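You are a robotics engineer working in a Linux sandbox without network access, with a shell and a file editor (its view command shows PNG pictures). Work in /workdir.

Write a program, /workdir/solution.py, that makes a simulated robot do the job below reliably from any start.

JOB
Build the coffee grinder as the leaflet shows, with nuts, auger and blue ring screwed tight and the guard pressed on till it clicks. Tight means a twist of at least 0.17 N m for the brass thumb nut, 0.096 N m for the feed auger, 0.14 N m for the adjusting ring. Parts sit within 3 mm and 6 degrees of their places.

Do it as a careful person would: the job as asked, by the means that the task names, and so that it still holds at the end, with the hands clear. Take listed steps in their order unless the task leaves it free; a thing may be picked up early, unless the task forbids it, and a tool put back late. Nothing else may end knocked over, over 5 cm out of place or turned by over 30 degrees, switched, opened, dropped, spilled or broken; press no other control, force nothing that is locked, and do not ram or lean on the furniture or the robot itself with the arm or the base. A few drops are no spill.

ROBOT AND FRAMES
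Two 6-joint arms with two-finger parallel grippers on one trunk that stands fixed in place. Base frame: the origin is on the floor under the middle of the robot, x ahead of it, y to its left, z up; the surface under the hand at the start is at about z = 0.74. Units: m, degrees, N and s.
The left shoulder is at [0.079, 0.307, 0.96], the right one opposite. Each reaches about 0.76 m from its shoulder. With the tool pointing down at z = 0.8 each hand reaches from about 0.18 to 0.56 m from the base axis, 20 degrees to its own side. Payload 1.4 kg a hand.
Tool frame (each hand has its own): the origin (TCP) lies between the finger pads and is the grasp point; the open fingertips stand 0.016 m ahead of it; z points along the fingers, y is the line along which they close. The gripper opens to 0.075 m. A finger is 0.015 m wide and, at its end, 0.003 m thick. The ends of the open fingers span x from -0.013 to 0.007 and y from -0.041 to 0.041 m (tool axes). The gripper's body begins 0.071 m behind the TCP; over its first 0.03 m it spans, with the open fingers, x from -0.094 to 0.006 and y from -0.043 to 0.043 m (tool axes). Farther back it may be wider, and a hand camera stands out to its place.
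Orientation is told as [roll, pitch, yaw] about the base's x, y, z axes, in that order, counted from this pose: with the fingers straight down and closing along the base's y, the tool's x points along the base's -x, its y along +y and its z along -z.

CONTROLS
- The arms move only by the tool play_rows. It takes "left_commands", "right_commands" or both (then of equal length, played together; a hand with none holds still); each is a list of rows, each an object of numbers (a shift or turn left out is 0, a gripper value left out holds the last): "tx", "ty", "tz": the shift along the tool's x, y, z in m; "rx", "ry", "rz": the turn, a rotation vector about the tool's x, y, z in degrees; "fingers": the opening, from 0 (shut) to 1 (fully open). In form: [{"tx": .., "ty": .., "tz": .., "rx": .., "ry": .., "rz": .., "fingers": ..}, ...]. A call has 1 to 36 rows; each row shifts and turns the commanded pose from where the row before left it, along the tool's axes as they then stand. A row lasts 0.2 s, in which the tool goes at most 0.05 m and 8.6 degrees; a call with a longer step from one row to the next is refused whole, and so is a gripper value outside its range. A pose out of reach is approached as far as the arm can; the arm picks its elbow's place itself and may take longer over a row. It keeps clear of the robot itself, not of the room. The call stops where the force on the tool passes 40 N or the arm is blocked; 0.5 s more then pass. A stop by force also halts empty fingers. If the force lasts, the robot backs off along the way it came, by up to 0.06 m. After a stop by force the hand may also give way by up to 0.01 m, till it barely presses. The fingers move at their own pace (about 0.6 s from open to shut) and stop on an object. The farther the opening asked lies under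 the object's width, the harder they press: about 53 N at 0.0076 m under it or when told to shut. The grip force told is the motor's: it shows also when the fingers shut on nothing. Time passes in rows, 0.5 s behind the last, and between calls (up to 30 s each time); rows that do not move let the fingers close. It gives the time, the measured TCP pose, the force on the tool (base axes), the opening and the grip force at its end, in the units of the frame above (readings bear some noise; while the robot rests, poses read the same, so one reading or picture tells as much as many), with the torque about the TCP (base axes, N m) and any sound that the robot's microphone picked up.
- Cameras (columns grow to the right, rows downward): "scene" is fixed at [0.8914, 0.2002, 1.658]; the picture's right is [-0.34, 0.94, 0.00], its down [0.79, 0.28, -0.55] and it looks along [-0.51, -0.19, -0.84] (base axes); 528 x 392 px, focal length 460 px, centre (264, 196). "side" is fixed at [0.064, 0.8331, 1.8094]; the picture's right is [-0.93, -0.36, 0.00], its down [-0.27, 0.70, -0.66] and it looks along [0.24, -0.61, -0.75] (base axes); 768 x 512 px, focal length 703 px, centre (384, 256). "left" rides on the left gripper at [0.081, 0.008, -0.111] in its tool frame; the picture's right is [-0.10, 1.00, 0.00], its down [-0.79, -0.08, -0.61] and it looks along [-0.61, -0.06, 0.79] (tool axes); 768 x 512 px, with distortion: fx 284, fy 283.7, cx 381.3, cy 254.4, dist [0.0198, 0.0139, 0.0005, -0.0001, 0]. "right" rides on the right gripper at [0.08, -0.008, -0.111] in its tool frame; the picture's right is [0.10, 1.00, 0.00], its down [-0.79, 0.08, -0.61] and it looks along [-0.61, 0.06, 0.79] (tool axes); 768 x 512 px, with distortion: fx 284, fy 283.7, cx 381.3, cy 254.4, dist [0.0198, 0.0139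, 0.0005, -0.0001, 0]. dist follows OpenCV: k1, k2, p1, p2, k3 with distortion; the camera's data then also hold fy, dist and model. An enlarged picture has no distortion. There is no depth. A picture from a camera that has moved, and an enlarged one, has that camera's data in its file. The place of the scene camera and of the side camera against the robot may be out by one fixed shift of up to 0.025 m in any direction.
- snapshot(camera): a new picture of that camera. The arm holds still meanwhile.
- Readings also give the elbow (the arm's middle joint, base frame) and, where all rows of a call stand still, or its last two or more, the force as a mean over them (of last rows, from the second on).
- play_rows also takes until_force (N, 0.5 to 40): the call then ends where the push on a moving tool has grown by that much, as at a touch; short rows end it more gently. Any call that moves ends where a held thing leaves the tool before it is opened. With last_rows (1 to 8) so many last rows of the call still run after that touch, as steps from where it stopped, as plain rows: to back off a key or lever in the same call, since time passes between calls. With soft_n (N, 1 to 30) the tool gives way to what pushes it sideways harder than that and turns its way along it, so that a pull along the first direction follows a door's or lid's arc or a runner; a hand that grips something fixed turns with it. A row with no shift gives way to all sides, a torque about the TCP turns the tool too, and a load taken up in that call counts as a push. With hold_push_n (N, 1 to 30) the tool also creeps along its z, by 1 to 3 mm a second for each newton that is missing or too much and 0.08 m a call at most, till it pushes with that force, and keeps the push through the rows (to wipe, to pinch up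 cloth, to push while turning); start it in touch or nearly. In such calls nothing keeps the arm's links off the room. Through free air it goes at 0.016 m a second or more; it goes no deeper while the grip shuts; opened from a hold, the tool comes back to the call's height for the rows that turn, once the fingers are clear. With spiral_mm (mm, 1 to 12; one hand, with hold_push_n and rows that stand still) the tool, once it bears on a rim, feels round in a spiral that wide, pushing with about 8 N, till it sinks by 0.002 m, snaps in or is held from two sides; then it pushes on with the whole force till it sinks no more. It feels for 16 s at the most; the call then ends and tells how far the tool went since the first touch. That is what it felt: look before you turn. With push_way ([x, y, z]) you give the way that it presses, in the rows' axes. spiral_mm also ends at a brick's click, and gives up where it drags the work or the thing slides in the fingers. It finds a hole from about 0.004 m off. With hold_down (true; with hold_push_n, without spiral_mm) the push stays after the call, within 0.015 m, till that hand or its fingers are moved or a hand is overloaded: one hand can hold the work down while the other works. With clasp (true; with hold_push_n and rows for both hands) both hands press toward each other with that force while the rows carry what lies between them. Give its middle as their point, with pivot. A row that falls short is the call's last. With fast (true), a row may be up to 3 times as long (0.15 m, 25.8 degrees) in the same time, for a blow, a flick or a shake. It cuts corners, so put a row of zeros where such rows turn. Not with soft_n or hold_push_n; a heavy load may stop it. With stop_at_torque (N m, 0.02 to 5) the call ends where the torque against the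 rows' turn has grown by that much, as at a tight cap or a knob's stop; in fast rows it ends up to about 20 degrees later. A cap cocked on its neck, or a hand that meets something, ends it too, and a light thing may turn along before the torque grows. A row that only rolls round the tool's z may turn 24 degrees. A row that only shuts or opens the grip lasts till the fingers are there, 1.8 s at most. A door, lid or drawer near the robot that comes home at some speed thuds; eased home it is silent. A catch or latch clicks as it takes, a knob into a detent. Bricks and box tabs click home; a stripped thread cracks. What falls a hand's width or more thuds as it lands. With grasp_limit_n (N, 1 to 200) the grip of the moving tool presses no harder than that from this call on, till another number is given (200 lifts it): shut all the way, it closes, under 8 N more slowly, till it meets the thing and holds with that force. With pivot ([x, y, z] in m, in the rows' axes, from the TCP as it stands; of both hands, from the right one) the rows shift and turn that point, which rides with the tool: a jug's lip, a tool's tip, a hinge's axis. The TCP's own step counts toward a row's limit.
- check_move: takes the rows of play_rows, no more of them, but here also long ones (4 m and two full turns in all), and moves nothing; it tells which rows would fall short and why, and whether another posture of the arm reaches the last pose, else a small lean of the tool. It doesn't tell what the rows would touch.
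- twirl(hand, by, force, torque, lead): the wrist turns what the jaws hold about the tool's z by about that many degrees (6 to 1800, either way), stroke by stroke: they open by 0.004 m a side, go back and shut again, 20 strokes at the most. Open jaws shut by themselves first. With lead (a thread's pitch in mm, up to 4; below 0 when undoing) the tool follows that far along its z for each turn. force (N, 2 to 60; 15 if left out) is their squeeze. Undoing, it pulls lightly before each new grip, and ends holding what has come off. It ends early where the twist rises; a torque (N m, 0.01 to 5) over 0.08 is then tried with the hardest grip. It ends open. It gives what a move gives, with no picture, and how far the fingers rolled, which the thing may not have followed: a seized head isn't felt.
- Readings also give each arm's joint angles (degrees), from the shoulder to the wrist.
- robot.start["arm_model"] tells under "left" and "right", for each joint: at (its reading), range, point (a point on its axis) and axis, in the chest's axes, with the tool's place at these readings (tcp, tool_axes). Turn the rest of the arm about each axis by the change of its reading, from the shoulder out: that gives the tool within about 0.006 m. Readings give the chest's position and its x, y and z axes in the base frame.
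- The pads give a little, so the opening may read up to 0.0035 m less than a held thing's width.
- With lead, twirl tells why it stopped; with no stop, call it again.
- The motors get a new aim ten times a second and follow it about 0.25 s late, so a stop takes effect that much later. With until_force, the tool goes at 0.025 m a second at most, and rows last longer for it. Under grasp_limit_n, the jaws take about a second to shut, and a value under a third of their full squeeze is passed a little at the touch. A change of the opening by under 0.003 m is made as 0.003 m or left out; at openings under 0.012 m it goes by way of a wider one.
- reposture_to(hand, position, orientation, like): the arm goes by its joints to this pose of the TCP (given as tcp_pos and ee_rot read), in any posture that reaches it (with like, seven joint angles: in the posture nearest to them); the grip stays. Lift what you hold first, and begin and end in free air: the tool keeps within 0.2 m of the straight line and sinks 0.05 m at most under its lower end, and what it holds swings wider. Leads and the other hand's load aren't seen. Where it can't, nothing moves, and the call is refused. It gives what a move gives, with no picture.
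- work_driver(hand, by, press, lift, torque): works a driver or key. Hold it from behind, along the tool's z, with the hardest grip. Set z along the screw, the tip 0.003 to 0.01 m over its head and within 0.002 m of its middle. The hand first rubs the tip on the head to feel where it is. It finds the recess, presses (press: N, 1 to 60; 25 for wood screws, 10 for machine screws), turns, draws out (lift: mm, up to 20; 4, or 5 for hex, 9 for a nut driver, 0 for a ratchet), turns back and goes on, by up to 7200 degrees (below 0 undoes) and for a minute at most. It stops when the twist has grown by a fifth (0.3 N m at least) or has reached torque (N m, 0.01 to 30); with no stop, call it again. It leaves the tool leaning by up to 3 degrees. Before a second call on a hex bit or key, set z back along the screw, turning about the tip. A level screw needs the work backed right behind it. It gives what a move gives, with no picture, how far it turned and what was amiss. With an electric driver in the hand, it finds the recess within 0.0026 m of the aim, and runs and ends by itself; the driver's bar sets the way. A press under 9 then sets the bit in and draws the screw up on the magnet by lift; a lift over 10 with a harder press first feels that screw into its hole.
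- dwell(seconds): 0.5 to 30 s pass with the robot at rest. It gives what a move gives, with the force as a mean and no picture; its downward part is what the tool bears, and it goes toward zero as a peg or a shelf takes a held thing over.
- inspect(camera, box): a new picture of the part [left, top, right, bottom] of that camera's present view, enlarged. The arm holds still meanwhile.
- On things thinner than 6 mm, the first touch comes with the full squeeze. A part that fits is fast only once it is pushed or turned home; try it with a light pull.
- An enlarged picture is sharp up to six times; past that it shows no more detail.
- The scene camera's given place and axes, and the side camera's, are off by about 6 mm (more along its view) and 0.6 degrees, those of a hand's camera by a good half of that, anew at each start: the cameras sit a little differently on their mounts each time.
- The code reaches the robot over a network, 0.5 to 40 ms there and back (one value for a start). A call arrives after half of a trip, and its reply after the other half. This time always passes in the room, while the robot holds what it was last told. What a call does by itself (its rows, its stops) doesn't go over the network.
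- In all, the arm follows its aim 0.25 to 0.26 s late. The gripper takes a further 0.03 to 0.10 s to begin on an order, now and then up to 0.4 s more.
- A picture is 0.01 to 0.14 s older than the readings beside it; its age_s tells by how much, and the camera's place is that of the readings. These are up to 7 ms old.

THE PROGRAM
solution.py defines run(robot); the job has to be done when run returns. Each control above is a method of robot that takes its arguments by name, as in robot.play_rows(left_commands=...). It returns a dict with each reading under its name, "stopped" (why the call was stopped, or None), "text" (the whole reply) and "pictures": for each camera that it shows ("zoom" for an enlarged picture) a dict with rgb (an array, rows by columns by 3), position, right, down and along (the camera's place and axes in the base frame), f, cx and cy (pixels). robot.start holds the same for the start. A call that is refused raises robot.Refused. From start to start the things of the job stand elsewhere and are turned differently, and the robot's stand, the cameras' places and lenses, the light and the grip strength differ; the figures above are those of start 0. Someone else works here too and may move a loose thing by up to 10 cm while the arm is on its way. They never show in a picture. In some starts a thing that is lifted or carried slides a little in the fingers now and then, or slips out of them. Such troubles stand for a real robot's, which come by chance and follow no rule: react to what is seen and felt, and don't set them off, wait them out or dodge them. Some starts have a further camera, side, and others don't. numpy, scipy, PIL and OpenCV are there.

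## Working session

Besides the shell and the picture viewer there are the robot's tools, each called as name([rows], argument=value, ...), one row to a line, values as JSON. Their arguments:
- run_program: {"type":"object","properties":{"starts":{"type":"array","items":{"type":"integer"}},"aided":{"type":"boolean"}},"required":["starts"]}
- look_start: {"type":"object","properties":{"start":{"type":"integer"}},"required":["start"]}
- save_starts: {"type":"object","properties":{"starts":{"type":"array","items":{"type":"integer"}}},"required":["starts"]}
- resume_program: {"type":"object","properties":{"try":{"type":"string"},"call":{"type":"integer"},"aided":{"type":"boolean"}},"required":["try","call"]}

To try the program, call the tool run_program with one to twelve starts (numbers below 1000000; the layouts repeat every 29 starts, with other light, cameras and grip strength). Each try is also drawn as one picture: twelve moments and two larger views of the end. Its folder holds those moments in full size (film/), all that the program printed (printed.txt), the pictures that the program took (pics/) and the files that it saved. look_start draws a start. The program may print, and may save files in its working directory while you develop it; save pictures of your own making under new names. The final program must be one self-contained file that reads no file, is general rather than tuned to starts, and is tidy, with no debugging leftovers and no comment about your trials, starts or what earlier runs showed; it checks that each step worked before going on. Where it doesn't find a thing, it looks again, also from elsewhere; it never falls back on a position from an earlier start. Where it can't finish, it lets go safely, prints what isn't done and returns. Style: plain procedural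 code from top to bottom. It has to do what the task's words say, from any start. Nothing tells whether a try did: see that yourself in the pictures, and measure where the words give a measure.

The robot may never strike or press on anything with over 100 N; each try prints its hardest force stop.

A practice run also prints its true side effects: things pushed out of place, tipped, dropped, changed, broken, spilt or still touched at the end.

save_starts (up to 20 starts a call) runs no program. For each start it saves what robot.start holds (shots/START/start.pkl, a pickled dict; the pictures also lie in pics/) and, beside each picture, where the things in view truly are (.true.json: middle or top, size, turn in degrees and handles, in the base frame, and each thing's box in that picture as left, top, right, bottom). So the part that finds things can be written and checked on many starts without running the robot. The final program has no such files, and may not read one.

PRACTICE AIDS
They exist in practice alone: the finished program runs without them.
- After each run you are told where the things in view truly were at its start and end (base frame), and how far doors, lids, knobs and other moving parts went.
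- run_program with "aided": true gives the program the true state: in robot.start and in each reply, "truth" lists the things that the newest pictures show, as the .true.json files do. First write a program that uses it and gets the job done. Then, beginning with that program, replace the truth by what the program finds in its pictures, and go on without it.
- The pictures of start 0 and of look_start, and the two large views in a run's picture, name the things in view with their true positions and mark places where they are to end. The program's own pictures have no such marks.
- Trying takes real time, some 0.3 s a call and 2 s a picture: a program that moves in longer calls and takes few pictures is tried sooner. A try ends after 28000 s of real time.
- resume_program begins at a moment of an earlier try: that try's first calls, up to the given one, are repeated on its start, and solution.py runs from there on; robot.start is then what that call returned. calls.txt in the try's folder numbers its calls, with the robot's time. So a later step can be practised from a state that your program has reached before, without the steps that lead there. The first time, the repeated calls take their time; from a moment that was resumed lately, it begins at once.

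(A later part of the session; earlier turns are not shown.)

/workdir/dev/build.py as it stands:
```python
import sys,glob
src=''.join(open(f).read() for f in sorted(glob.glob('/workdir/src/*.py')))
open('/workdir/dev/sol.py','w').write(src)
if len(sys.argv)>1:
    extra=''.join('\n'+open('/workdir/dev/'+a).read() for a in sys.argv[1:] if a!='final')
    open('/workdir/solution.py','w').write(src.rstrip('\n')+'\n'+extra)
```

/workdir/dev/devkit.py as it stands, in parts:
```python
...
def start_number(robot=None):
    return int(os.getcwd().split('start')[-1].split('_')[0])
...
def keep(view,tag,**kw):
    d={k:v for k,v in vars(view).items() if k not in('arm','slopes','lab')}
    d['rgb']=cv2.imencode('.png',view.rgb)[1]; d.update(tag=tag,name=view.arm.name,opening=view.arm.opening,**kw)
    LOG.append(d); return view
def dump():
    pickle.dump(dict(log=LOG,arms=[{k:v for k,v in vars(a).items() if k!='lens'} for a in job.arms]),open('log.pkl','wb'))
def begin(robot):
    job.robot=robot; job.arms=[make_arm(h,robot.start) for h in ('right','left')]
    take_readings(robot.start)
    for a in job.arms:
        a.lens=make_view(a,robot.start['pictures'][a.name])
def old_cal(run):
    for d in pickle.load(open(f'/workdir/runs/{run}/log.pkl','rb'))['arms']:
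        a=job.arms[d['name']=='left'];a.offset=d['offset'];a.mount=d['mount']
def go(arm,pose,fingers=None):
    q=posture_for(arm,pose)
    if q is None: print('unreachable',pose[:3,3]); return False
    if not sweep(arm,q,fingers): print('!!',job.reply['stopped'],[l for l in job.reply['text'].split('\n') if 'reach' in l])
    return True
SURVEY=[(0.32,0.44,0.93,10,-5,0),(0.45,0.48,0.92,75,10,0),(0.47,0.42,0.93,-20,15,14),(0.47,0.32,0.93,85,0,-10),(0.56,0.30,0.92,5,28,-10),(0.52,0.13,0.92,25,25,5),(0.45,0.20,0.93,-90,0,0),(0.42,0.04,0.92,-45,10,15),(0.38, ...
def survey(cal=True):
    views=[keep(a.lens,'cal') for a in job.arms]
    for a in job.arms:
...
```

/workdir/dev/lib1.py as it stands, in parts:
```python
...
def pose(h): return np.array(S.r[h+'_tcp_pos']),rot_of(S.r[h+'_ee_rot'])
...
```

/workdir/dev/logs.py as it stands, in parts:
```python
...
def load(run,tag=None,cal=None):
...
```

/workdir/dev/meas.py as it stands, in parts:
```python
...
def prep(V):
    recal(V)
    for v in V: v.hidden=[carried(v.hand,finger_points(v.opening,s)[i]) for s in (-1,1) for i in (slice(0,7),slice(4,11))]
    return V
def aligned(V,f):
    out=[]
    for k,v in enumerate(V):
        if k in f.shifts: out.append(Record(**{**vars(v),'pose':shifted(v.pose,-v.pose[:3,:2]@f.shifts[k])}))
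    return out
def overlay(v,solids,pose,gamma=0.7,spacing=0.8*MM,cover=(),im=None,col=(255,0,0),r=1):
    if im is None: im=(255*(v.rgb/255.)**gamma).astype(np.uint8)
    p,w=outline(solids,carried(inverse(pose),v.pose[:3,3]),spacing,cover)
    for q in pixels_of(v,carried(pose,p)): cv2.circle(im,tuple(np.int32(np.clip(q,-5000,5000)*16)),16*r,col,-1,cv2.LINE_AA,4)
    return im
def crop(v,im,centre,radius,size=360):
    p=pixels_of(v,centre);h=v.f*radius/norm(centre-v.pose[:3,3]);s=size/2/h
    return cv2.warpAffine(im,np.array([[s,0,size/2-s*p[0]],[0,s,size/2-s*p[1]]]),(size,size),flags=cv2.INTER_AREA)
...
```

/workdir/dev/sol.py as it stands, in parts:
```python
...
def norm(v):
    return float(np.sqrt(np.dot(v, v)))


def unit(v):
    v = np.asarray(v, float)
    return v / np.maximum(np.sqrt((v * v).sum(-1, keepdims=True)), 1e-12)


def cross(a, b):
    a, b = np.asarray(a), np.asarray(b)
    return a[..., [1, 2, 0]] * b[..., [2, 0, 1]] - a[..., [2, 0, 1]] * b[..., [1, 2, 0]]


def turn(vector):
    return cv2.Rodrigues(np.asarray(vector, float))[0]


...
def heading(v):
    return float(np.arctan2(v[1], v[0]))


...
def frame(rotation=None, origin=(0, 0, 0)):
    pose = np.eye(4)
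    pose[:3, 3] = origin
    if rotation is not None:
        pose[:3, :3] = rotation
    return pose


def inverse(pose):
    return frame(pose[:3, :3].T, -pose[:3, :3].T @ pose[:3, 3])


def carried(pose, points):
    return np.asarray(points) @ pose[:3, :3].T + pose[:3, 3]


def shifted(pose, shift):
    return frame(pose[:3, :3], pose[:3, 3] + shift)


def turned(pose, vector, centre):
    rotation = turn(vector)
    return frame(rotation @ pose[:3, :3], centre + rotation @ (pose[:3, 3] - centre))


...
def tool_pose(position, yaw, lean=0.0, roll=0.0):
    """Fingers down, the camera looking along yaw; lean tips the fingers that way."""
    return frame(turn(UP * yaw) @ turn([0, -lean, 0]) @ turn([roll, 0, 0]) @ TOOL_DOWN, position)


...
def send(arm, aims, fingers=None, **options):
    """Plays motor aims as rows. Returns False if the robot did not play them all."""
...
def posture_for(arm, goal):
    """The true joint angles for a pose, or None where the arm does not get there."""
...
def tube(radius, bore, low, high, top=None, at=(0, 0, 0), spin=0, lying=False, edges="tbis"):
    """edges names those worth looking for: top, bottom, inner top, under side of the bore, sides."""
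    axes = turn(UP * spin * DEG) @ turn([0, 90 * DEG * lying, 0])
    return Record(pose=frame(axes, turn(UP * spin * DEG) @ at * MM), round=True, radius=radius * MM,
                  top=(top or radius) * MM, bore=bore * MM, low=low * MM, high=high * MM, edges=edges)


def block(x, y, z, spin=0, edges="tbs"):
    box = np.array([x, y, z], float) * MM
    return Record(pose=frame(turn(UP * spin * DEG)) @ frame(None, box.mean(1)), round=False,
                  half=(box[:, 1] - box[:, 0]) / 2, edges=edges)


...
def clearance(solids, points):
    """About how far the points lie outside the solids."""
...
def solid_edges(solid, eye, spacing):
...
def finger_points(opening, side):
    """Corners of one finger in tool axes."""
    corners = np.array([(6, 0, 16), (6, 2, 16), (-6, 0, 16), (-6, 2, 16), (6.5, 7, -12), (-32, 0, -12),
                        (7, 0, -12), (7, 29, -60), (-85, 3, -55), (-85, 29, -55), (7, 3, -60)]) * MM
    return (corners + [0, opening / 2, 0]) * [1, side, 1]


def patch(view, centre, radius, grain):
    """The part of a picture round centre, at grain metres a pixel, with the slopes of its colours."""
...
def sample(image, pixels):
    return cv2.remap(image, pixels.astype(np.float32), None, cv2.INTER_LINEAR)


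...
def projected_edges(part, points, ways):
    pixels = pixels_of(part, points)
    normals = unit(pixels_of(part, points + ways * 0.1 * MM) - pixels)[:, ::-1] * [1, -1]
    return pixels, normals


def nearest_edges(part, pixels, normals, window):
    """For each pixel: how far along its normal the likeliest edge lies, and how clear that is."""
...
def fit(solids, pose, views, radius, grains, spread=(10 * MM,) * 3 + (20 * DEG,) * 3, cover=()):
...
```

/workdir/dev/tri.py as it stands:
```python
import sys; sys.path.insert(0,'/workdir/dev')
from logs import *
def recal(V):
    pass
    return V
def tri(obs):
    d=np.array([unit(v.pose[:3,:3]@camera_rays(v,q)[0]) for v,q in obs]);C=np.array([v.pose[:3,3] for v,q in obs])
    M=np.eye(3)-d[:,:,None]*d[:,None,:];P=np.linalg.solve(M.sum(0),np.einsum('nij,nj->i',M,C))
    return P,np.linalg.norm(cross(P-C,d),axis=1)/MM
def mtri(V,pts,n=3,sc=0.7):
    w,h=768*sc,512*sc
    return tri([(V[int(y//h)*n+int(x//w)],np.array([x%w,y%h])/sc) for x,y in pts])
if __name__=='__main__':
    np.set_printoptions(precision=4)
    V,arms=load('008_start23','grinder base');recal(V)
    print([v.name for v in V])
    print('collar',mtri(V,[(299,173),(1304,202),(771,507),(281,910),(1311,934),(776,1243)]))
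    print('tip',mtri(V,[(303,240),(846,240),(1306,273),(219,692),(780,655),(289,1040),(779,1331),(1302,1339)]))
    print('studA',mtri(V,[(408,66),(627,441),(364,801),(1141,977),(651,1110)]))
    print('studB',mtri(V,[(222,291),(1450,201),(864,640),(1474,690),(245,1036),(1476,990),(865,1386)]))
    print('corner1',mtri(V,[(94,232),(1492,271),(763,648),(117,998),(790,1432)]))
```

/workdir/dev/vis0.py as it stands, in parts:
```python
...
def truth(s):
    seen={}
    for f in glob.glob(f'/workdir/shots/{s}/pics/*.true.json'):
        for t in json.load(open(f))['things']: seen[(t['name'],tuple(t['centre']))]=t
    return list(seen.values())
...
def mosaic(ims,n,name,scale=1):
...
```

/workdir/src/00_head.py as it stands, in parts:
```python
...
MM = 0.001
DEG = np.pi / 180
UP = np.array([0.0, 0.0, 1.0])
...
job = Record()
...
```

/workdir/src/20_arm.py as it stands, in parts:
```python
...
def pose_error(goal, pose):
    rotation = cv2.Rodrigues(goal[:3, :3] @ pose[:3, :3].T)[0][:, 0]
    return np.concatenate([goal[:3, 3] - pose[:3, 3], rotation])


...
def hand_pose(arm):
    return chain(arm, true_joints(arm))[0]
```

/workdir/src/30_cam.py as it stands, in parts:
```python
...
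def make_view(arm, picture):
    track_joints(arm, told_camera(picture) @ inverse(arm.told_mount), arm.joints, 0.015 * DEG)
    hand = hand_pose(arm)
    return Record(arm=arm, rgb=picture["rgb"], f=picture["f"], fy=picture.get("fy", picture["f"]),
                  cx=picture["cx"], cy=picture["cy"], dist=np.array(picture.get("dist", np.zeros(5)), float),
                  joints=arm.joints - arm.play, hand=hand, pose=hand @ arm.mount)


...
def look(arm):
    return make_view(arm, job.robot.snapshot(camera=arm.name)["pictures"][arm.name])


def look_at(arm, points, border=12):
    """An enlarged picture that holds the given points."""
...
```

```bash
cd /workdir/dev; python3 build.py; cat > t_q.py <<'E'
from meas import *
np.set_printoptions(precision=4)
S=[block((-95,95),(-70,70),(0,10)),tube(9,0,10,15.4,edges='t'),tube(4.1,0,16,76,edges='s'),tube(35.8,32,10,26.2),tube(8,0,10,26.2,at=(68,0,0)),tube(8,0,10,26.2,at=(-68,0,0))]
for s in (31,42,35):
    V,arms=load(f'009_start{s}','cal')
    for v in V: v.opening=0.075
    prep(V)
    T={t['name']:t for t in truth(s)}
    b=T['grinder base'];c=np.array(b['centre'][:2]+[0.74])
    W=sorted(V[2:],key=lambda v:norm(v.pose[:3,3]-c))[:10]
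    best=None
    for dx in (-.015,0,.015):
      for dy in (-.02,0,.02):
        f=fit(S,frame(turn(UP*b['yaw']*DEG),c+[dx,dy,0]),W,0.13,(4,2,1),spread=[10*MM]*3+[2*DEG]*2+[5*DEG])
        if best is None or f.score>best.score: best=f
    print(s,b['centre'],b['yaw'],'fit',best.pose[:3,3],heading(best.pose[:3,0])/DEG,best.pose[:3,2],best.score)
    print('  ',[(n,T[n]['centre'],T[n]['yaw']) for n in ('grinding chamber','burr carrier')])
E
python3 t_q.py
```

```text
31 [0.605, -0.014, 0.779] 15.0 fit [0.6061 0.0005 0.7464] 15.69489501182239 [0.0159 0.0025 0.9999] 0.5435015250936429
   [('grinding chamber', [0.645, 0.256, 0.772], 87.0), ('burr carrier', [0.589, -0.183, 0.759], 85.0)]
42 [0.464, 0.116, 0.779] 178.0 fit [0.4555 0.1118 0.7395] 176.89755925973049 [ 0.0175 -0.0025  0.9998] 0.7072556250172952
   [('grinding chamber', [0.545, 0.432, 0.772], -173.0), ('burr carrier', [0.536, -0.05, 0.759], -90.0)]
35 [0.637, 0.057, 0.779] -175.0 fit [0.6361 0.0303 0.7408] -178.01022382579626 [ 0.0138 -0.0043  0.9999] 0.6986594495820252
   [('grinding chamber', [0.621, 0.29, 0.772], -90.0), ('burr carrier', [0.636, -0.15, 0.759], -90.0)]
```

```bash
cd /workdir; python3 - <<'E'
import re
s=open('src/30_cam.py').read()
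s=s.replace('''                  joints=arm.joints - arm.play, hand=hand, pose=hand @ arm.mount)''','''                  joints=arm.joints - arm.play, hand=hand, pose=hand @ arm.mount,
                  hidden=[carried(hand, finger_points(arm.opening, side)[some])
                          for side in (-1, 1) for some in (slice(0, 7), slice(4, 11))])''')
open('src/30_cam.py','w').write(s)
s=open('dev/devkit.py').read()
s=s.replace('''def old_cal(run):
    for d in pickle.load(open(f'/workdir/runs/{run}/log.pkl','rb'))['arms']:
        a=job.arms[d['name']=='left'];a.offset=d['offset'];a.mount=d['mount']
''','''def old_cal(run):
    C,P=pickle.load(open(f'/workdir/runs/{run}/cal.pkl','rb'))
    for a in job.arms: a.offset,a.mount=C[a.name]
def show(arm,tag):
    print(tag,'t%.1f'%job.reply['clock'],'pos',hand_pose(arm)[:3,3]/MM,'cmd-read',(arm.command-arm.told)[:3,3]/MM,'F',arm.force,'open',arm.opening,'grip',arm.grip,job.reply['stopped'])
def view_pose(arm,point,yaw,lean,dist,up=0):
    T=tool_pose([0,0,0],yaw,lean);C=T@arm.mount
    d=C[:3,:3]@[0,-np.sin(up),np.cos(up)]
    return shifted(T,point-dist*d-C[:3,3])
def box_points(c,r,lo,hi): return np.array([[c[0]+r*np.cos(a),c[1]+r*np.sin(a),z] for a in np.arange(8)*np.pi/4 for z in (lo,hi)])
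''')
open('dev/devkit.py','w').write(s)
E
cat > dev/x3.py <<'E'
def orbit(arm,c,r,lo,hi,tag,specs):
    base=heading(c-arm.points[0])
    for yaw,lean,dist,up in specs:
        T=view_pose(arm,c,base+yaw*DEG,lean*DEG,dist,up*DEG)
        if T[2,3]<0.835: print('low',yaw,lean,T[2,3]);continue
        if posture_for(arm,T) is None: print('unreach',yaw,lean);continue
        go(arm,T);keep(look_at(arm,box_points(c,r,lo,hi),6),tag)
def run(robot):
    s=start_number(robot);begin(robot);print('start',s);R,L=job.arms
    old_cal(f'009_start{s}')
    if s==42:
        go(R,tool_pose([0.25,-0.42,0.95],0))
        sp=[(-95,0,.27,22),(-60,0,.27,22),(-30,0,.27,22),(0,15,.33,22),(0,0,.27,22),(30,0,.27,22),(60,0,.27,22),(95,0,.27,22),(100,-20,.24,22),(60,-15,.24,22),(0,-10,.25,22),(-60,-15,.24,22),(-100,-20,.24,22)]
        orbit(L,np.array([0.542,0.426,0.765]),0.08,0.748,0.79,'chamber',sp)
        go(L,tool_pose([0.25,0.42,0.95],0))
        orbit(R,np.array([0.524,-0.055,0.76]),0.052,0.748,0.772,'carrier',sp)
    if s==31:
        go(L,tool_pose([0.25,0.42,0.95],0))
        p=np.array([0.6065,0.0005,0.795]);yaw=heading(p-R.points[0]);lean=38*DEG
        T=tool_pose(p,yaw,lean)
        go(R,shifted(T,-T[:3,2]*0.06+UP*0.06));go(R,shifted(T,-T[:3,2]*0.05));go(R,T);show(R,'at');keep(look(R),'drag')
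        send(R,[R.aim]*5,fingers=0);show(R,'shut')
        for dx in (0.04,0.08,0.12,0.16,0.19):
            go(R,shifted(T,[-dx,0,0]));show(R,'drag%.2f'%dx)
        keep(look(R),'drag')
        go(R,hand_pose(R));show(R,'relax')
        send(R,[R.aim]*5,fingers=1);T=hand_pose(R);go(R,shifted(T,-T[:3,2]*0.05+UP*0.08));keep(look(R),'drag')
    dump()
E
python3 dev/build.py devkit.py x3.py
```

```text
(no output)
```

run_program(starts=[31,42])

```text
start 31: the program ran to its end; ended at 22 s after 16 calls; force stops 0; side effects: none; picture: runs/010_start31/film.png
truly, at the start (base frame, m): grinder base middle [0.605, -0.014, 0.779], turned 15.0 degrees; drive gear middle [0.449, 0.129, 0.755], turned 16.0 degrees; grinding chamber middle [0.645, 0.256, 0.772], turned 87.0 degrees; felt washer middle [0.531, 0.18, 0.757], turned -90.0 degrees; paddle wheel middle [0.521, 0.26, 0.759], turned -90.0 degrees; cone burr middle [0.6, 0.129, 0.754], turned -61.0 degrees; short spring middle [0.393, -0.182, 0.755], turned -140.0 degrees; short spring middle [0.675, -0.264, 0.755], turned 67.0 degrees; short spring middle [0.424, -0.401, 0.755], turned -128.0 degrees; burr carrier middle [0.589, -0.183, 0.759], turned 85.0 degrees; ring burr middle [0.54, 0.377, 0.76], turned 35.0 degrees; hopper gasket middle [0.512, -0.29, 0.753], turned -84.0 degrees; brass thumb nut middle [0.485, -0.134, 0.751], turned 6.0 degrees; brass thumb nut middle [0.514, -0.408, 0.755], turned 49.0 degrees; feed auger middle [0.384, 0.317, 0.751], turned -179.0 degrees; adjusting ring middle [0.503, -0.195, 0.756], turned -84.0 degrees
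truly, at the end (base frame, m): grinder base middle [0.463, -0.04, 0.779], turned -40.0 degrees; drive gear middle [0.449, 0.129, 0.755], turned 16.0 degrees; grinding chamber middle [0.645, 0.256, 0.772], turned 87.0 degrees; felt washer middle [0.531, 0.18, 0.757], turned -90.0 degrees; paddle wheel middle [0.521, 0.26, 0.759], turned -90.0 degrees; cone burr middle [0.6, 0.129, 0.754], turned -61.0 degrees; short spring middle [0.389, -0.194, 0.755], turned -140.0 degrees; short spring middle [0.672, -0.275, 0.755], turned 68.0 degrees; short spring middle [0.422, -0.413, 0.755], turned -128.0 degrees; burr carrier middle [0.586, -0.194, 0.759], turned 85.0 degrees; ring burr middle [0.54, 0.377, 0.76], turned 35.0 degrees; hopper gasket middle [0.509, -0.302, 0.753], turned -84.0 degrees; brass thumb nut middle [0.461, -0.146, 0.75], turned 10.0 degrees; brass thumb nut middle [0.512, -0.42, 0.755], turned 49.0 degrees; feed auger middle [0.384, 0.317, 0.751], turned -179.0 degrees; adjusting ring middle [0.499, -0.207, 0.756], turned -84.0 degrees
start 31
at t7.6 pos [607.47  -0.98 802.74] cmd-read [-0.36  0.28 -7.39] F [-1.8 -1.3  0.4] open 0.075 grip 0.0 None
shut t9.6 pos [607.83   0.72 802.75] cmd-read [-0.86 -1.72 -7.49] F [-1.2 -0.7  1. ] open 0.0076 grip 60.3 None
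drag0.04 t11.0 pos [602.65   1.21 801.79] cmd-read [-35.72  -2.28  -6.87] F [12.6  4.2 -0.8] open 0.0076 grip 60.0 None
drag0.08 t12.3 pos [573.78 -12.98 801.78] cmd-read [-45.98  12.15  -7.02] F [12.8  0.3  0.1] open 0.0076 grip 60.1 None
drag0.12 t13.7 pos [529.51 -15.7  802.51] cmd-read [-41.46  14.98  -7.86] F [ 9.2 -3.2 -0.7] open 0.0076 grip 59.4 None
drag0.16 t15.0 pos [486.83 -18.14 803.02] cmd-read [-38.58  17.49  -8.39] F [ 9.3 -2.6 -0.3] open 0.0076 grip 59.8 None
drag0.19 t16.4 pos [461.45 -22.09 803.03] cmd-read [-42.71  21.6   -8.54] F [ 9.8 -5.5 -0.1] open 0.0078 grip 59.5 None
relax t18.0 pos [462.71 -23.08 803.33] cmd-read [-1.86  2.06 -0.1 ] F [-1.5 -0.7  0.7] open 0.0076 grip 59.8 None

start 42: the program ran to its end; ended at 29 s after 11 calls; force stops 0; side effects: none; picture: runs/010_start42/film.png
truly, at the start (base frame, m): grinder base middle [0.464, 0.116, 0.779], turned 178.0 degrees; drive gear middle [0.351, 0.294, 0.757], turned 159.0 degrees; grinding chamber middle [0.545, 0.432, 0.772], turned -173.0 degrees; felt washer middle [0.432, 0.34, 0.757], turned -89.0 degrees; paddle wheel middle [0.42, 0.419, 0.759], turned -89.0 degrees; cone burr middle [0.299, 0.471, 0.757], turned 168.0 degrees; short spring middle [0.353, -0.218, 0.755], turned 166.0 degrees; short spring middle [0.347, 0.024, 0.745], turned 179.0 degrees; short spring middle [0.366, -0.184, 0.755], turned 149.0 degrees; burr carrier middle [0.536, -0.05, 0.759], turned -90.0 degrees; ring burr middle [0.422, 0.514, 0.76], turned -89.0 degrees; hopper gasket middle [0.416, -0.14, 0.753], turned -90.0 degrees; brass thumb nut middle [0.285, -0.116, 0.752], turned 63.0 degrees; brass thumb nut middle [0.306, 0.019, 0.75], turned 163.0 degrees;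 feed auger middle [0.547, 0.521, 0.759], turned 175.0 degrees; adjusting ring middle [0.424, -0.023, 0.756], turned 75.0 degrees
truly, at the end (base frame, m): grinder base middle [0.464, 0.116, 0.779], turned 178.0 degrees; drive gear middle [0.351, 0.294, 0.757], turned 159.0 degrees; grinding chamber middle [0.545, 0.432, 0.772], turned -173.0 degrees; felt washer middle [0.432, 0.34, 0.757], turned -89.0 degrees; paddle wheel middle [0.42, 0.419, 0.759], turned -89.0 degrees; cone burr middle [0.299, 0.471, 0.757], turned 168.0 degrees; short spring middle [0.353, -0.218, 0.755], turned 166.0 degrees; short spring middle [0.347, 0.024, 0.745], turned 179.0 degrees; short spring middle [0.366, -0.184, 0.755], turned 149.0 degrees; burr carrier middle [0.536, -0.05, 0.759], turned -90.0 degrees; ring burr middle [0.422, 0.514, 0.76], turned -89.0 degrees; hopper gasket middle [0.416, -0.14, 0.753], turned -90.0 degrees; brass thumb nut middle [0.285, -0.116, 0.752], turned 63.0 degrees; brass thumb nut middle [0.306, 0.019, 0.75], turned 163.0 degrees; feed auger middle [0.547, 0.521, 0.759], turned 175.0 degrees; adjusting ring middle [0.424, -0.023, 0.756], turned 75.0 degrees
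start 42
unreach -95 0
unreach -60 0
unreach -30 0
unreach 0 0
unreach 30 0
unreach 60 0
unreach 95 0
unreach 60 -15
unreach 0 -10
unreach -60 -15
unreach -95 0
unreach -60 0
unreach -30 0
unreach 0 0
unreach 30 0
unreach 60 0
unreach 95 0
unreach 100 -20
unreach 60 -15
unreach 0 -10
unreach -60 -15
unreach -100 -20
```

View /workdir/runs/010_start31/film.png

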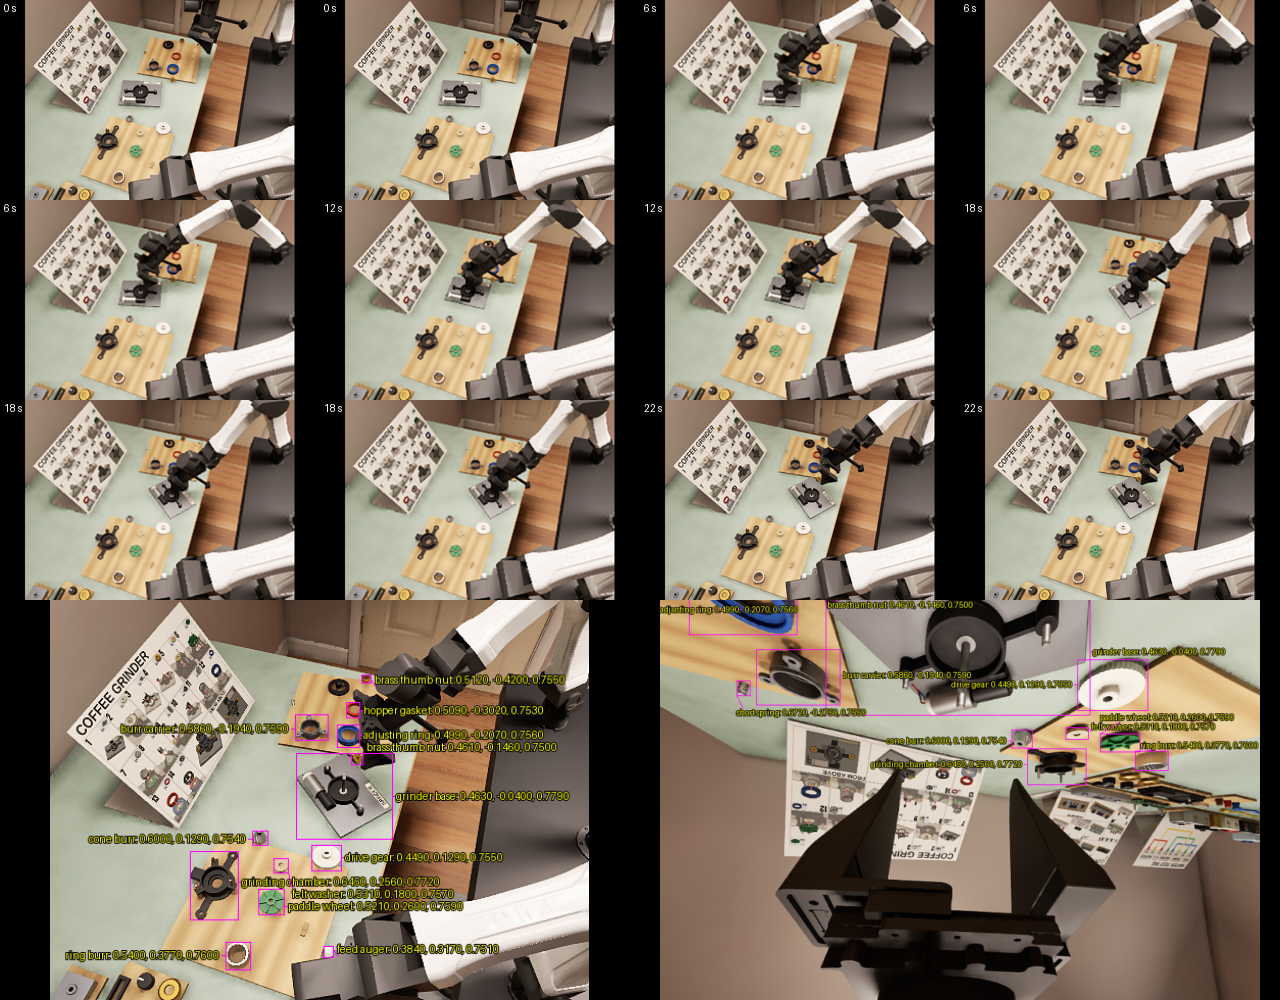

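```bash
cd /workdir
cat > dev/x3.py <<'E'
def orbit(arm,c,r,lo,hi,tag):
    base=heading(c-arm.points[0])
    for yaw in (-105,-70,-35,0,35,70,105):
        for leans in ((0,10,20,25),(42,)):
            for lean in leans:
                up=20 if lean<40 else 26
                T=view_pose(arm,c,base+yaw*DEG,lean*DEG,0.23 if lean<40 else 0.26,up*DEG)
                if T[2,3]>0.83 and posture_for(arm,T) is not None and (T@arm.mount)[0,3]>0.17:
                    go(arm,T);keep(look_at(arm,box_points(c,r,lo,hi),6),tag);break
            else: print('no',yaw,leans,T[2,3])
def run(robot):
    s=start_number(robot);begin(robot);print('start',s);R,L=job.arms
    old_cal(f'009_start{s}')
    if s==42:
        go(R,tool_pose([0.25,-0.42,0.95],0))
        orbit(L,np.array([0.542,0.426,0.765]),0.08,0.748,0.79,'chamber')
        go(L,tool_pose([0.25,0.42,0.95],0))
        orbit(R,np.array([0.524,-0.055,0.76]),0.052,0.748,0.772,'carrier')
    dump()
E
python3 dev/build.py devkit.py x3.py
```

```text
(no output)
```

run_program(starts=[42])

```text
start 42: the program ran to its end; ended at 67 s after 46 calls; force stops 0; side effects: none; picture: runs/011_start42/film.png
truly, at the start (base frame, m): grinder base middle [0.464, 0.116, 0.779], turned 178.0 degrees; drive gear middle [0.351, 0.294, 0.757], turned 159.0 degrees; grinding chamber middle [0.545, 0.432, 0.772], turned -173.0 degrees; felt washer middle [0.432, 0.34, 0.757], turned -89.0 degrees; paddle wheel middle [0.42, 0.419, 0.759], turned -89.0 degrees; cone burr middle [0.299, 0.471, 0.757], turned 168.0 degrees; short spring middle [0.353, -0.218, 0.755], turned 166.0 degrees; short spring middle [0.347, 0.024, 0.745], turned 179.0 degrees; short spring middle [0.366, -0.184, 0.755], turned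 149.0 degrees; burr carrier middle [0.536, -0.05, 0.759], turned -90.0 degrees; ring burr middle [0.422, 0.514, 0.76], turned -89.0 degrees; hopper gasket middle [0.416, -0.14, 0.753], turned -90.0 degrees; brass thumb nut middle [0.285, -0.116, 0.752], turned 63.0 degrees; brass thumb nut middle [0.306, 0.019, 0.75], turned 163.0 degrees; feed auger middle [0.547, 0.521, 0.759], turned 175.0 degrees; adjusting ring middle [0.424, -0.023, 0.756], turned 75.0 degrees
truly, at the end (base frame, m): grinder base middle [0.464, 0.116, 0.779], turned 178.0 degrees; drive gear middle [0.351, 0.294, 0.757], turned 159.0 degrees; grinding chamber middle [0.545, 0.432, 0.772], turned -173.0 degrees; felt washer middle [0.432, 0.34, 0.757], turned -89.0 degrees; paddle wheel middle [0.42, 0.419, 0.759], turned -89.0 degrees; cone burr middle [0.299, 0.471, 0.757], turned 168.0 degrees; short spring middle [0.353, -0.218, 0.755], turned 166.0 degrees; short spring middle [0.347, 0.024, 0.745], turned 179.0 degrees; short spring middle [0.366, -0.184, 0.755], turned 149.0 degrees; burr carrier middle [0.536, -0.05, 0.759], turned -90.0 degrees; ring burr middle [0.422, 0.514, 0.76], turned -89.0 degrees; hopper gasket middle [0.416, -0.14, 0.753], turned -90.0 degrees; brass thumb nut middle [0.285, -0.116, 0.752], turned 63.0 degrees; brass thumb nut middle [0.306, 0.019, 0.75], turned 163.0 degrees; feed auger middle [0.547, 0.521, 0.759], turned 175.0 degrees; adjusting ring middle [0.424, -0.023, 0.756], turned 75.0 degrees
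start 42
no -105 (42,) 0.8956543456758346
no 105 (42,) 0.8956543456758346
no -105 (0, 10, 20, 25) 0.8644902299722638
no -105 (42,) 0.8883563673788044
no 105 (0, 10, 20, 25) 0.8644902299722638
no 105 (42,) 0.8883563673788044
```

```bash
cd /workdir/dev; python3 - <<'E'
from meas import *
V,arms=load('011_start42','chamber')
g=lambda v:(255*(v.rgb/255.)**0.55).astype(np.uint8)
mosaic([g(V[k]) for k in (0,2,5,6,8,11)],2,'v',0.9)
V,arms=load('011_start42','carrier')
mosaic([g(V[k]) for k in (0,1,4,5,8,9)],3,'v1',0.6)
E
```

```text
(no output)
```

View /workdir/pics/v.png

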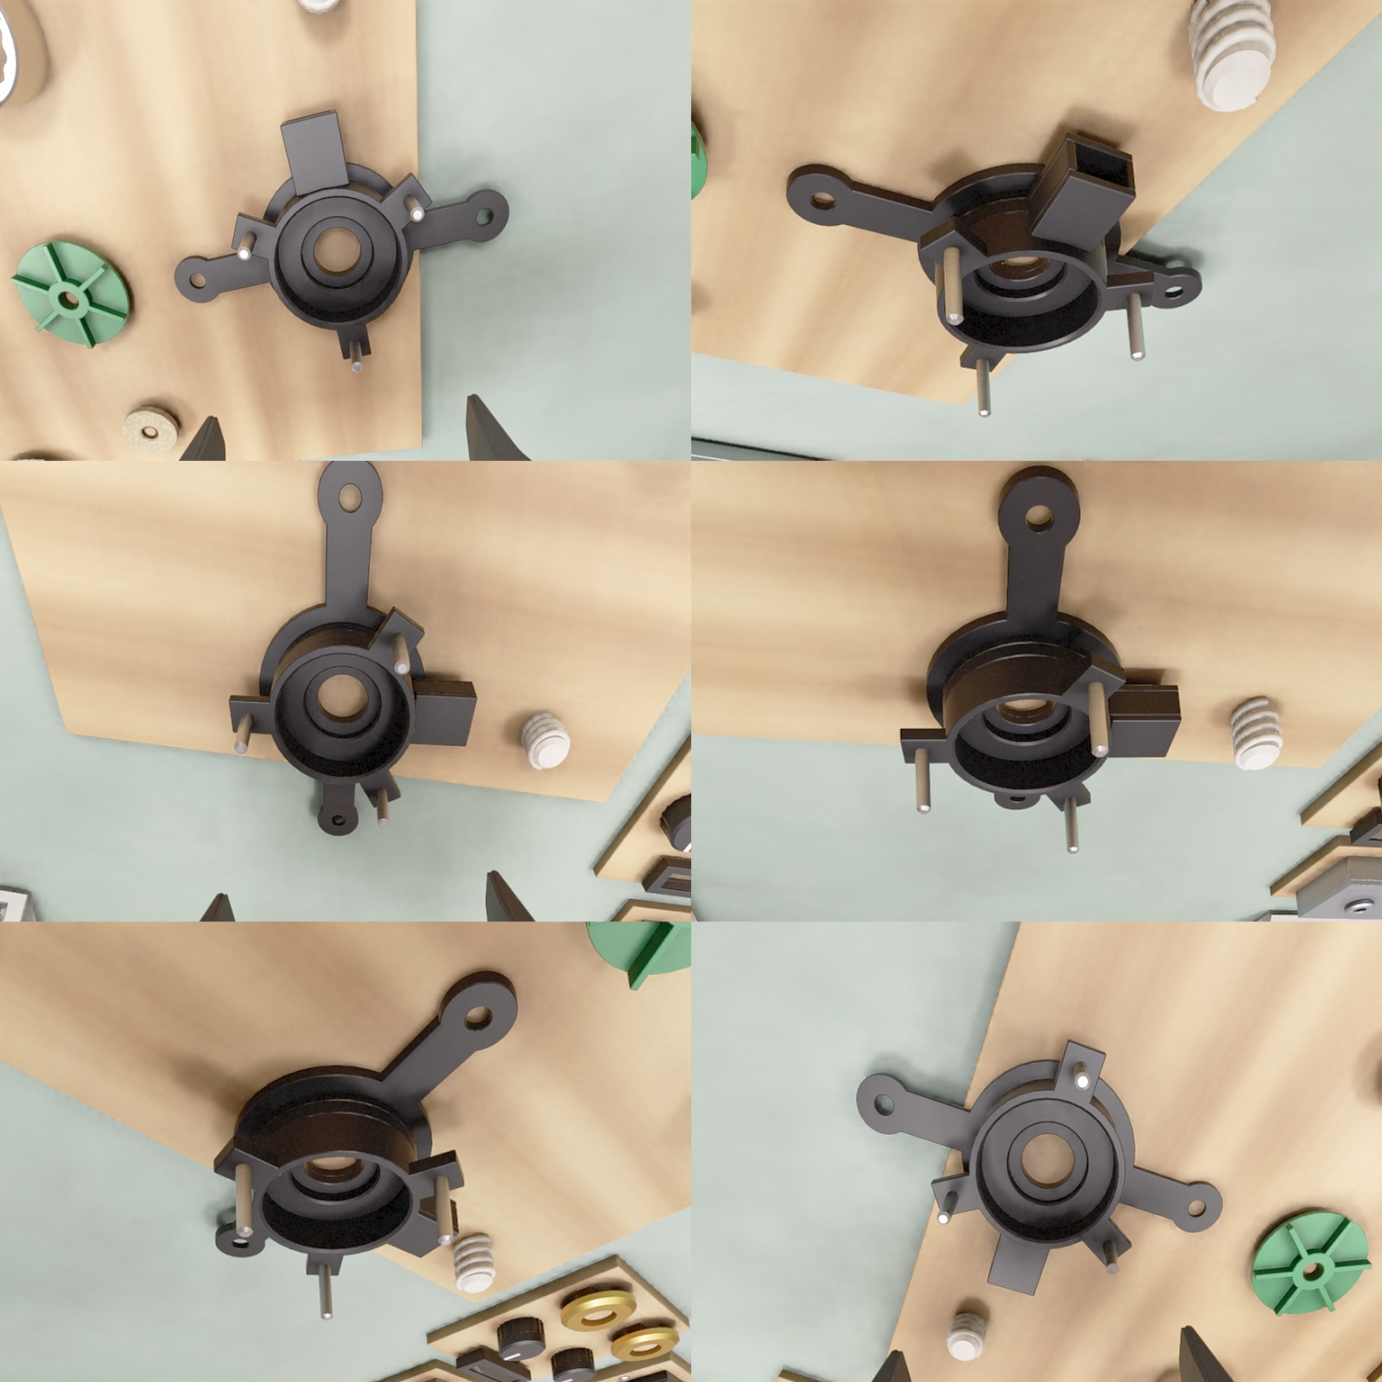

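View /workdir/pics/v1.png

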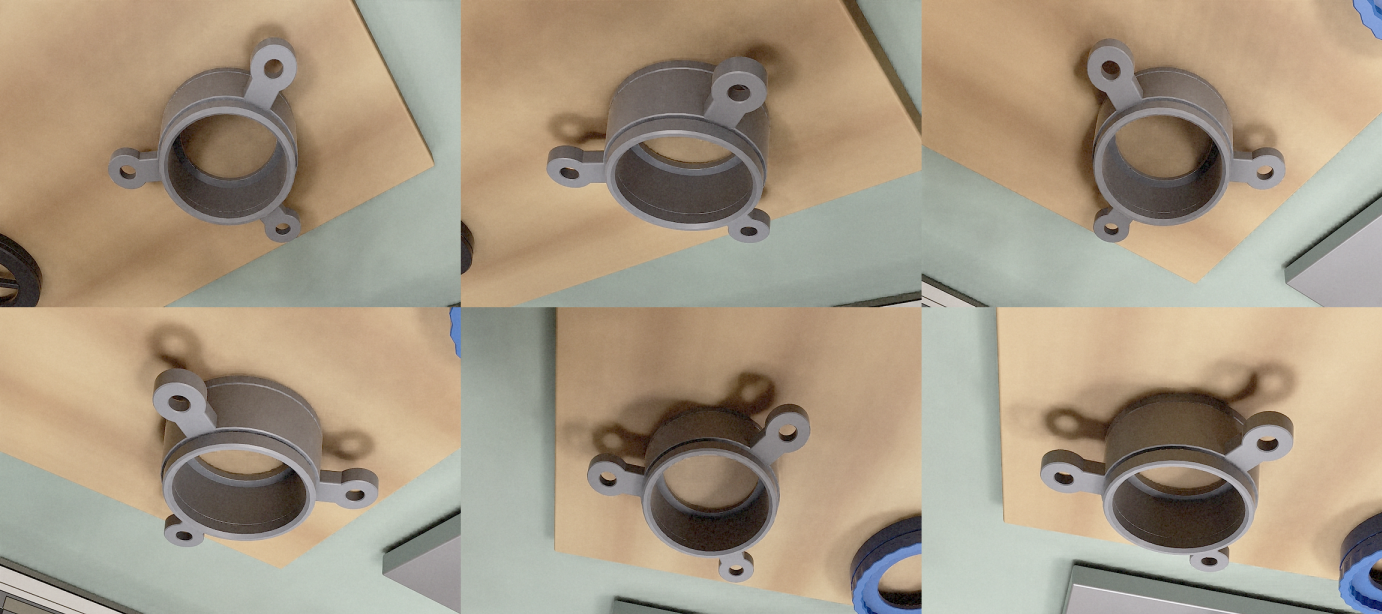

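```bash
cd /workdir/dev; cat >> meas.py <<'E'
def all_edges(solids,eye,spacing):
    out=[]
    for s in solids:
        e=solid_edges(s,(eye-s.pose[:3,3])@s.pose[:3,:3],spacing)@s.pose[:3,:3].T;e[:,0]+=s.pose[:3,3];out.append(e)
    return np.concatenate(out)
def shape_fit(make,P,V,pose,radius,grains=(0.6,0.35,0.25),sig=1.5,cover=(),tilt=2.0,verbose=True):
    """make(Record of params in mm)->solids; refines params, pose and per-view shifts"""
    names=list(P);x=np.array([P[n] for n in names],float);x0=x.copy();mk=lambda x:make(Record(**dict(zip(names,x))))
    sh=np.zeros((len(V),2));pose0=pose
    for g in grains:
        parts=[patch(v,pose[:3,3],radius,g*MM) for v in V];n=len(x);size=n+6+2*len(V)
        for w in (3,2,1.3,1):
            prior=np.r_[np.full(n,sig),[10*MM]*3,[tilt*DEG]*2,20*DEG,np.full(2*len(V),0.6*MM)]**-2.
            N=np.diag(prior);b=-prior*np.r_[x-x0,-pose_error(pose0,pose),sh.ravel()];S=mk(x);sc=[]
            Sk=[mk(x+1e-4*np.eye(n)[j]) for j in range(n)]
            for k,p in enumerate(parts):
                if p is None: continue
                eye=carried(inverse(pose),p.pose[:3,3]);E=all_edges(S,eye,4.07*g*MM)
                steps=np.cumsum(np.linspace(0.6,4.5,40))*MM
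                ok=clearance([*S,*cover],E[:,:1]+unit(eye-E[:,:1])*steps[:,None]).min(1)>-0.2*MM
                lev=E[ok,0]@pose[:3,:3].T;pts=lev+pose[:3,3]+p.pose[:3,:2]@sh[k]
                px,nr=projected_edges(p,pts,E[ok,1]@pose[:3,:3].T);off,c=nearest_edges(p,px,nr,w);c=c*(sample(p.free,px[None])[0]>0)
                loc=(pts-p.pose[:3,3])@p.pose[:3,:3];sl=np.column_stack([nr,-(nr*loc[:,:2]).sum(1)/loc[:,2]])*p.f/loc[:,2:];way=sl@p.pose[:3,:3].T
                J=np.zeros((len(way),size));J[:,n:n+3]=way;J[:,n+3:n+6]=cross(lev,way);J[:,n+6+2*k:n+8+2*k]=sl[:,:2]
                for j in range(n):
                    E2=all_edges(Sk[j],eye,4.07*g*MM)
                    if len(E2)==len(E): J[:,j]=(((E2-E)[ok,0]@pose[:3,:3].T)*way).sum(1)/1e-4
                wt=c/(1+(off/w)**2)**2/(2*w)**2;N+=J.T*wt@J;b+=J.T@(wt*off);sc.append(c*np.exp(-.5*off**2))
            d=np.linalg.solve(N,b);x=x+d[:n];pose=shifted(turned(pose,d[n+3:n+6],pose[:3,3]),d[n:n+3]);sh+=d[n+6:].reshape(-1,2)
    sd=np.sqrt(np.diag(np.linalg.inv(N)))
    if verbose: print('score %.2f'%np.concatenate(sc).mean(),'shift rms %.2f'%(sh.std()/MM),'axis',pose[:3,2]/DEG,'z %.1f'%(pose[2,3]/MM),'\n ',' '.join('%s=%.2f(%.2f)'%t for t in zip(names,x,sd)))
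    return mk(x),Record(pose=pose,shifts=dict(enumerate(sh)))
E
cat > t_c.py <<'E'
from meas import *
def chamber(p):
    S=[tube(p.fl,p.hole,0,p.ft),tube(p.cup,p.cin,p.ft,p.top,edges='tis'),tube(p.cin,p.rec,p.ft,p.floor,edges='i'),
       block((-p.sw,p.sw),(-p.sl,-p.cup+2),(p.s0,p.s1))]
    for a in (0,180): S+=[block((p.fl-1,p.stud-9),(-p.aw,p.aw),(0,p.at),a,'tb'),tube(p.eye,p.eh,0,p.at,at=(p.stud,0,0),spin=a)]
    for a in (90,210,330): S+=[block((p.cup-2,p.ll),(-p.lw,p.lw),(p.l0,p.l1),a),tube(p.post,0,p.l1,p.ph,at=(p.pc,0,0),spin=a,edges='s'),tube(p.post,0,p.ph,p.ph2,top=p.pt,at=(p.pc,0,0),spin=a,edges='t')]
    return S
P=dict(fl=35.8,hole=11,ft=4,cup=29,cin=26,top=23,rec=15.5,floor=9,sw=11,sl=53,s0=9,s1=22,stud=68,aw=7,at=4,eye=11,eh=3.8,ll=45,lw=6,l0=18,l1=23,post=2.5,ph=47,ph2=48.5,pt=1.5,pc=39)
V,arms=load('011_start42','chamber')
S=chamber(Record(**P));best=None
for dx in (-6,0,6):
  for dy in (-12,-6,0,6):
    f=fit(S,frame(turn(UP*-174*DEG),[0.542+dx*MM,0.421+dy*MM,0.746]),V[::2],0.1,(2,1),spread=[10*MM]*3+[1*DEG]*2+[5*DEG])
    if best is None or f.score>best.score: best=f
print(best.score,best.pose[:3,3])
S,f=shape_fit(chamber,P,V,best.pose,0.1,(1,0.6,0.4,0.3));A=aligned(V,f)
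ims=[crop(v,overlay(v,S,f.pose,0.5),carried(f.pose,[0,0,0.02]),0.062,520) for v in (A[0],A[2],A[6])]
def carrier(p):
    S=[tube(p.r,p.b,0,p.h),tube(p.nr,p.b,p.h,p.top,edges='ti'),tube(p.b,p.ledge,0,p.lz,edges='iu')]
    for a in (90,210,330): S+=[block((p.r-1,p.pc-5),(-p.lw,p.lw),(p.l0,p.l1),a,'tb'),tube(p.eye,p.eh,p.l0,p.l1,at=(p.pc,0,0),spin=a,edges='tbisu')]
    return S
P=dict(r=26,b=22.1,h=18,nr=25.2,top=23.2,ledge=18.8,lz=3,pc=39,lw=4,l0=13,l1=18,eye=7,eh=3.1)
V,arms=load('011_start42','carrier');S=carrier(Record(**P));best=None
for yaw in range(0,120,20):
 for dx in (-6,0,6):
  for dy in (-6,0,6):
    f=fit(S,frame(turn(UP*yaw*DEG),[0.524+dx*MM,-0.055+dy*MM,0.746]),V[::3],0.06,(2,1),spread=[10*MM]*3+[1*DEG]*2+[15*DEG])
    if best is None or f.score>best.score: best=f
print(best.score,best.pose[:3,3],heading(best.pose[:3,0])/DEG)
S,f=shape_fit(carrier,P,V,best.pose,0.06,(0.6,0.4,0.25,0.18));A=aligned(V,f)
ims+=[crop(v,overlay(v,S,f.pose,0.5),carried(f.pose,[0,0,0.012]),0.046,520) for v in (A[0],A[5],A[9])]
mosaic(ims,3,'v')
E
python3 t_c.py
```

```text
0.5313556815109703 [0.54 0.42 0.75]
score 0.63 shift rms 0.63 axis [ 1.17 -0.11 57.28] z 745.6 
  fl=35.58(0.03) hole=9.87(0.04) ft=3.98(0.05) cup=29.24(0.03) cin=26.85(0.03) top=24.12(0.05) rec=16.32(0.03) floor=10.41(0.07) sw=10.79(0.03) sl=53.52(0.05) s0=9.56(0.09) s1=20.81(0.06) stud=67.56(0.04) aw=7.79(0.02) at=3.57(0.05) eye=10.80(0.02) eh=3.73(0.03) ll=44.60(0.04) lw=6.81(0.02) l0=20.92(0.07) l1=25.27(0.05) post=2.47(0.02) ph=47.00(1.50) ph2=48.41(0.08) pt=1.53(0.04) pc=37.82(0.03)
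0.4733640195479201 [ 0.52 -0.05  0.74] 22.12951249621513
score 0.48 shift rms 0.58 axis [ 0.73  0.06 57.29] z 744.0 
  r=25.98(0.02) b=21.90(0.02) h=17.48(0.03) nr=24.85(0.02) top=21.71(0.03) ledge=18.64(0.03) lz=2.63(0.04) pc=38.89(0.03) lw=3.94(0.04) l0=11.99(0.05) l1=16.78(0.04) eye=6.93(0.02) eh=3.65(0.03)
```

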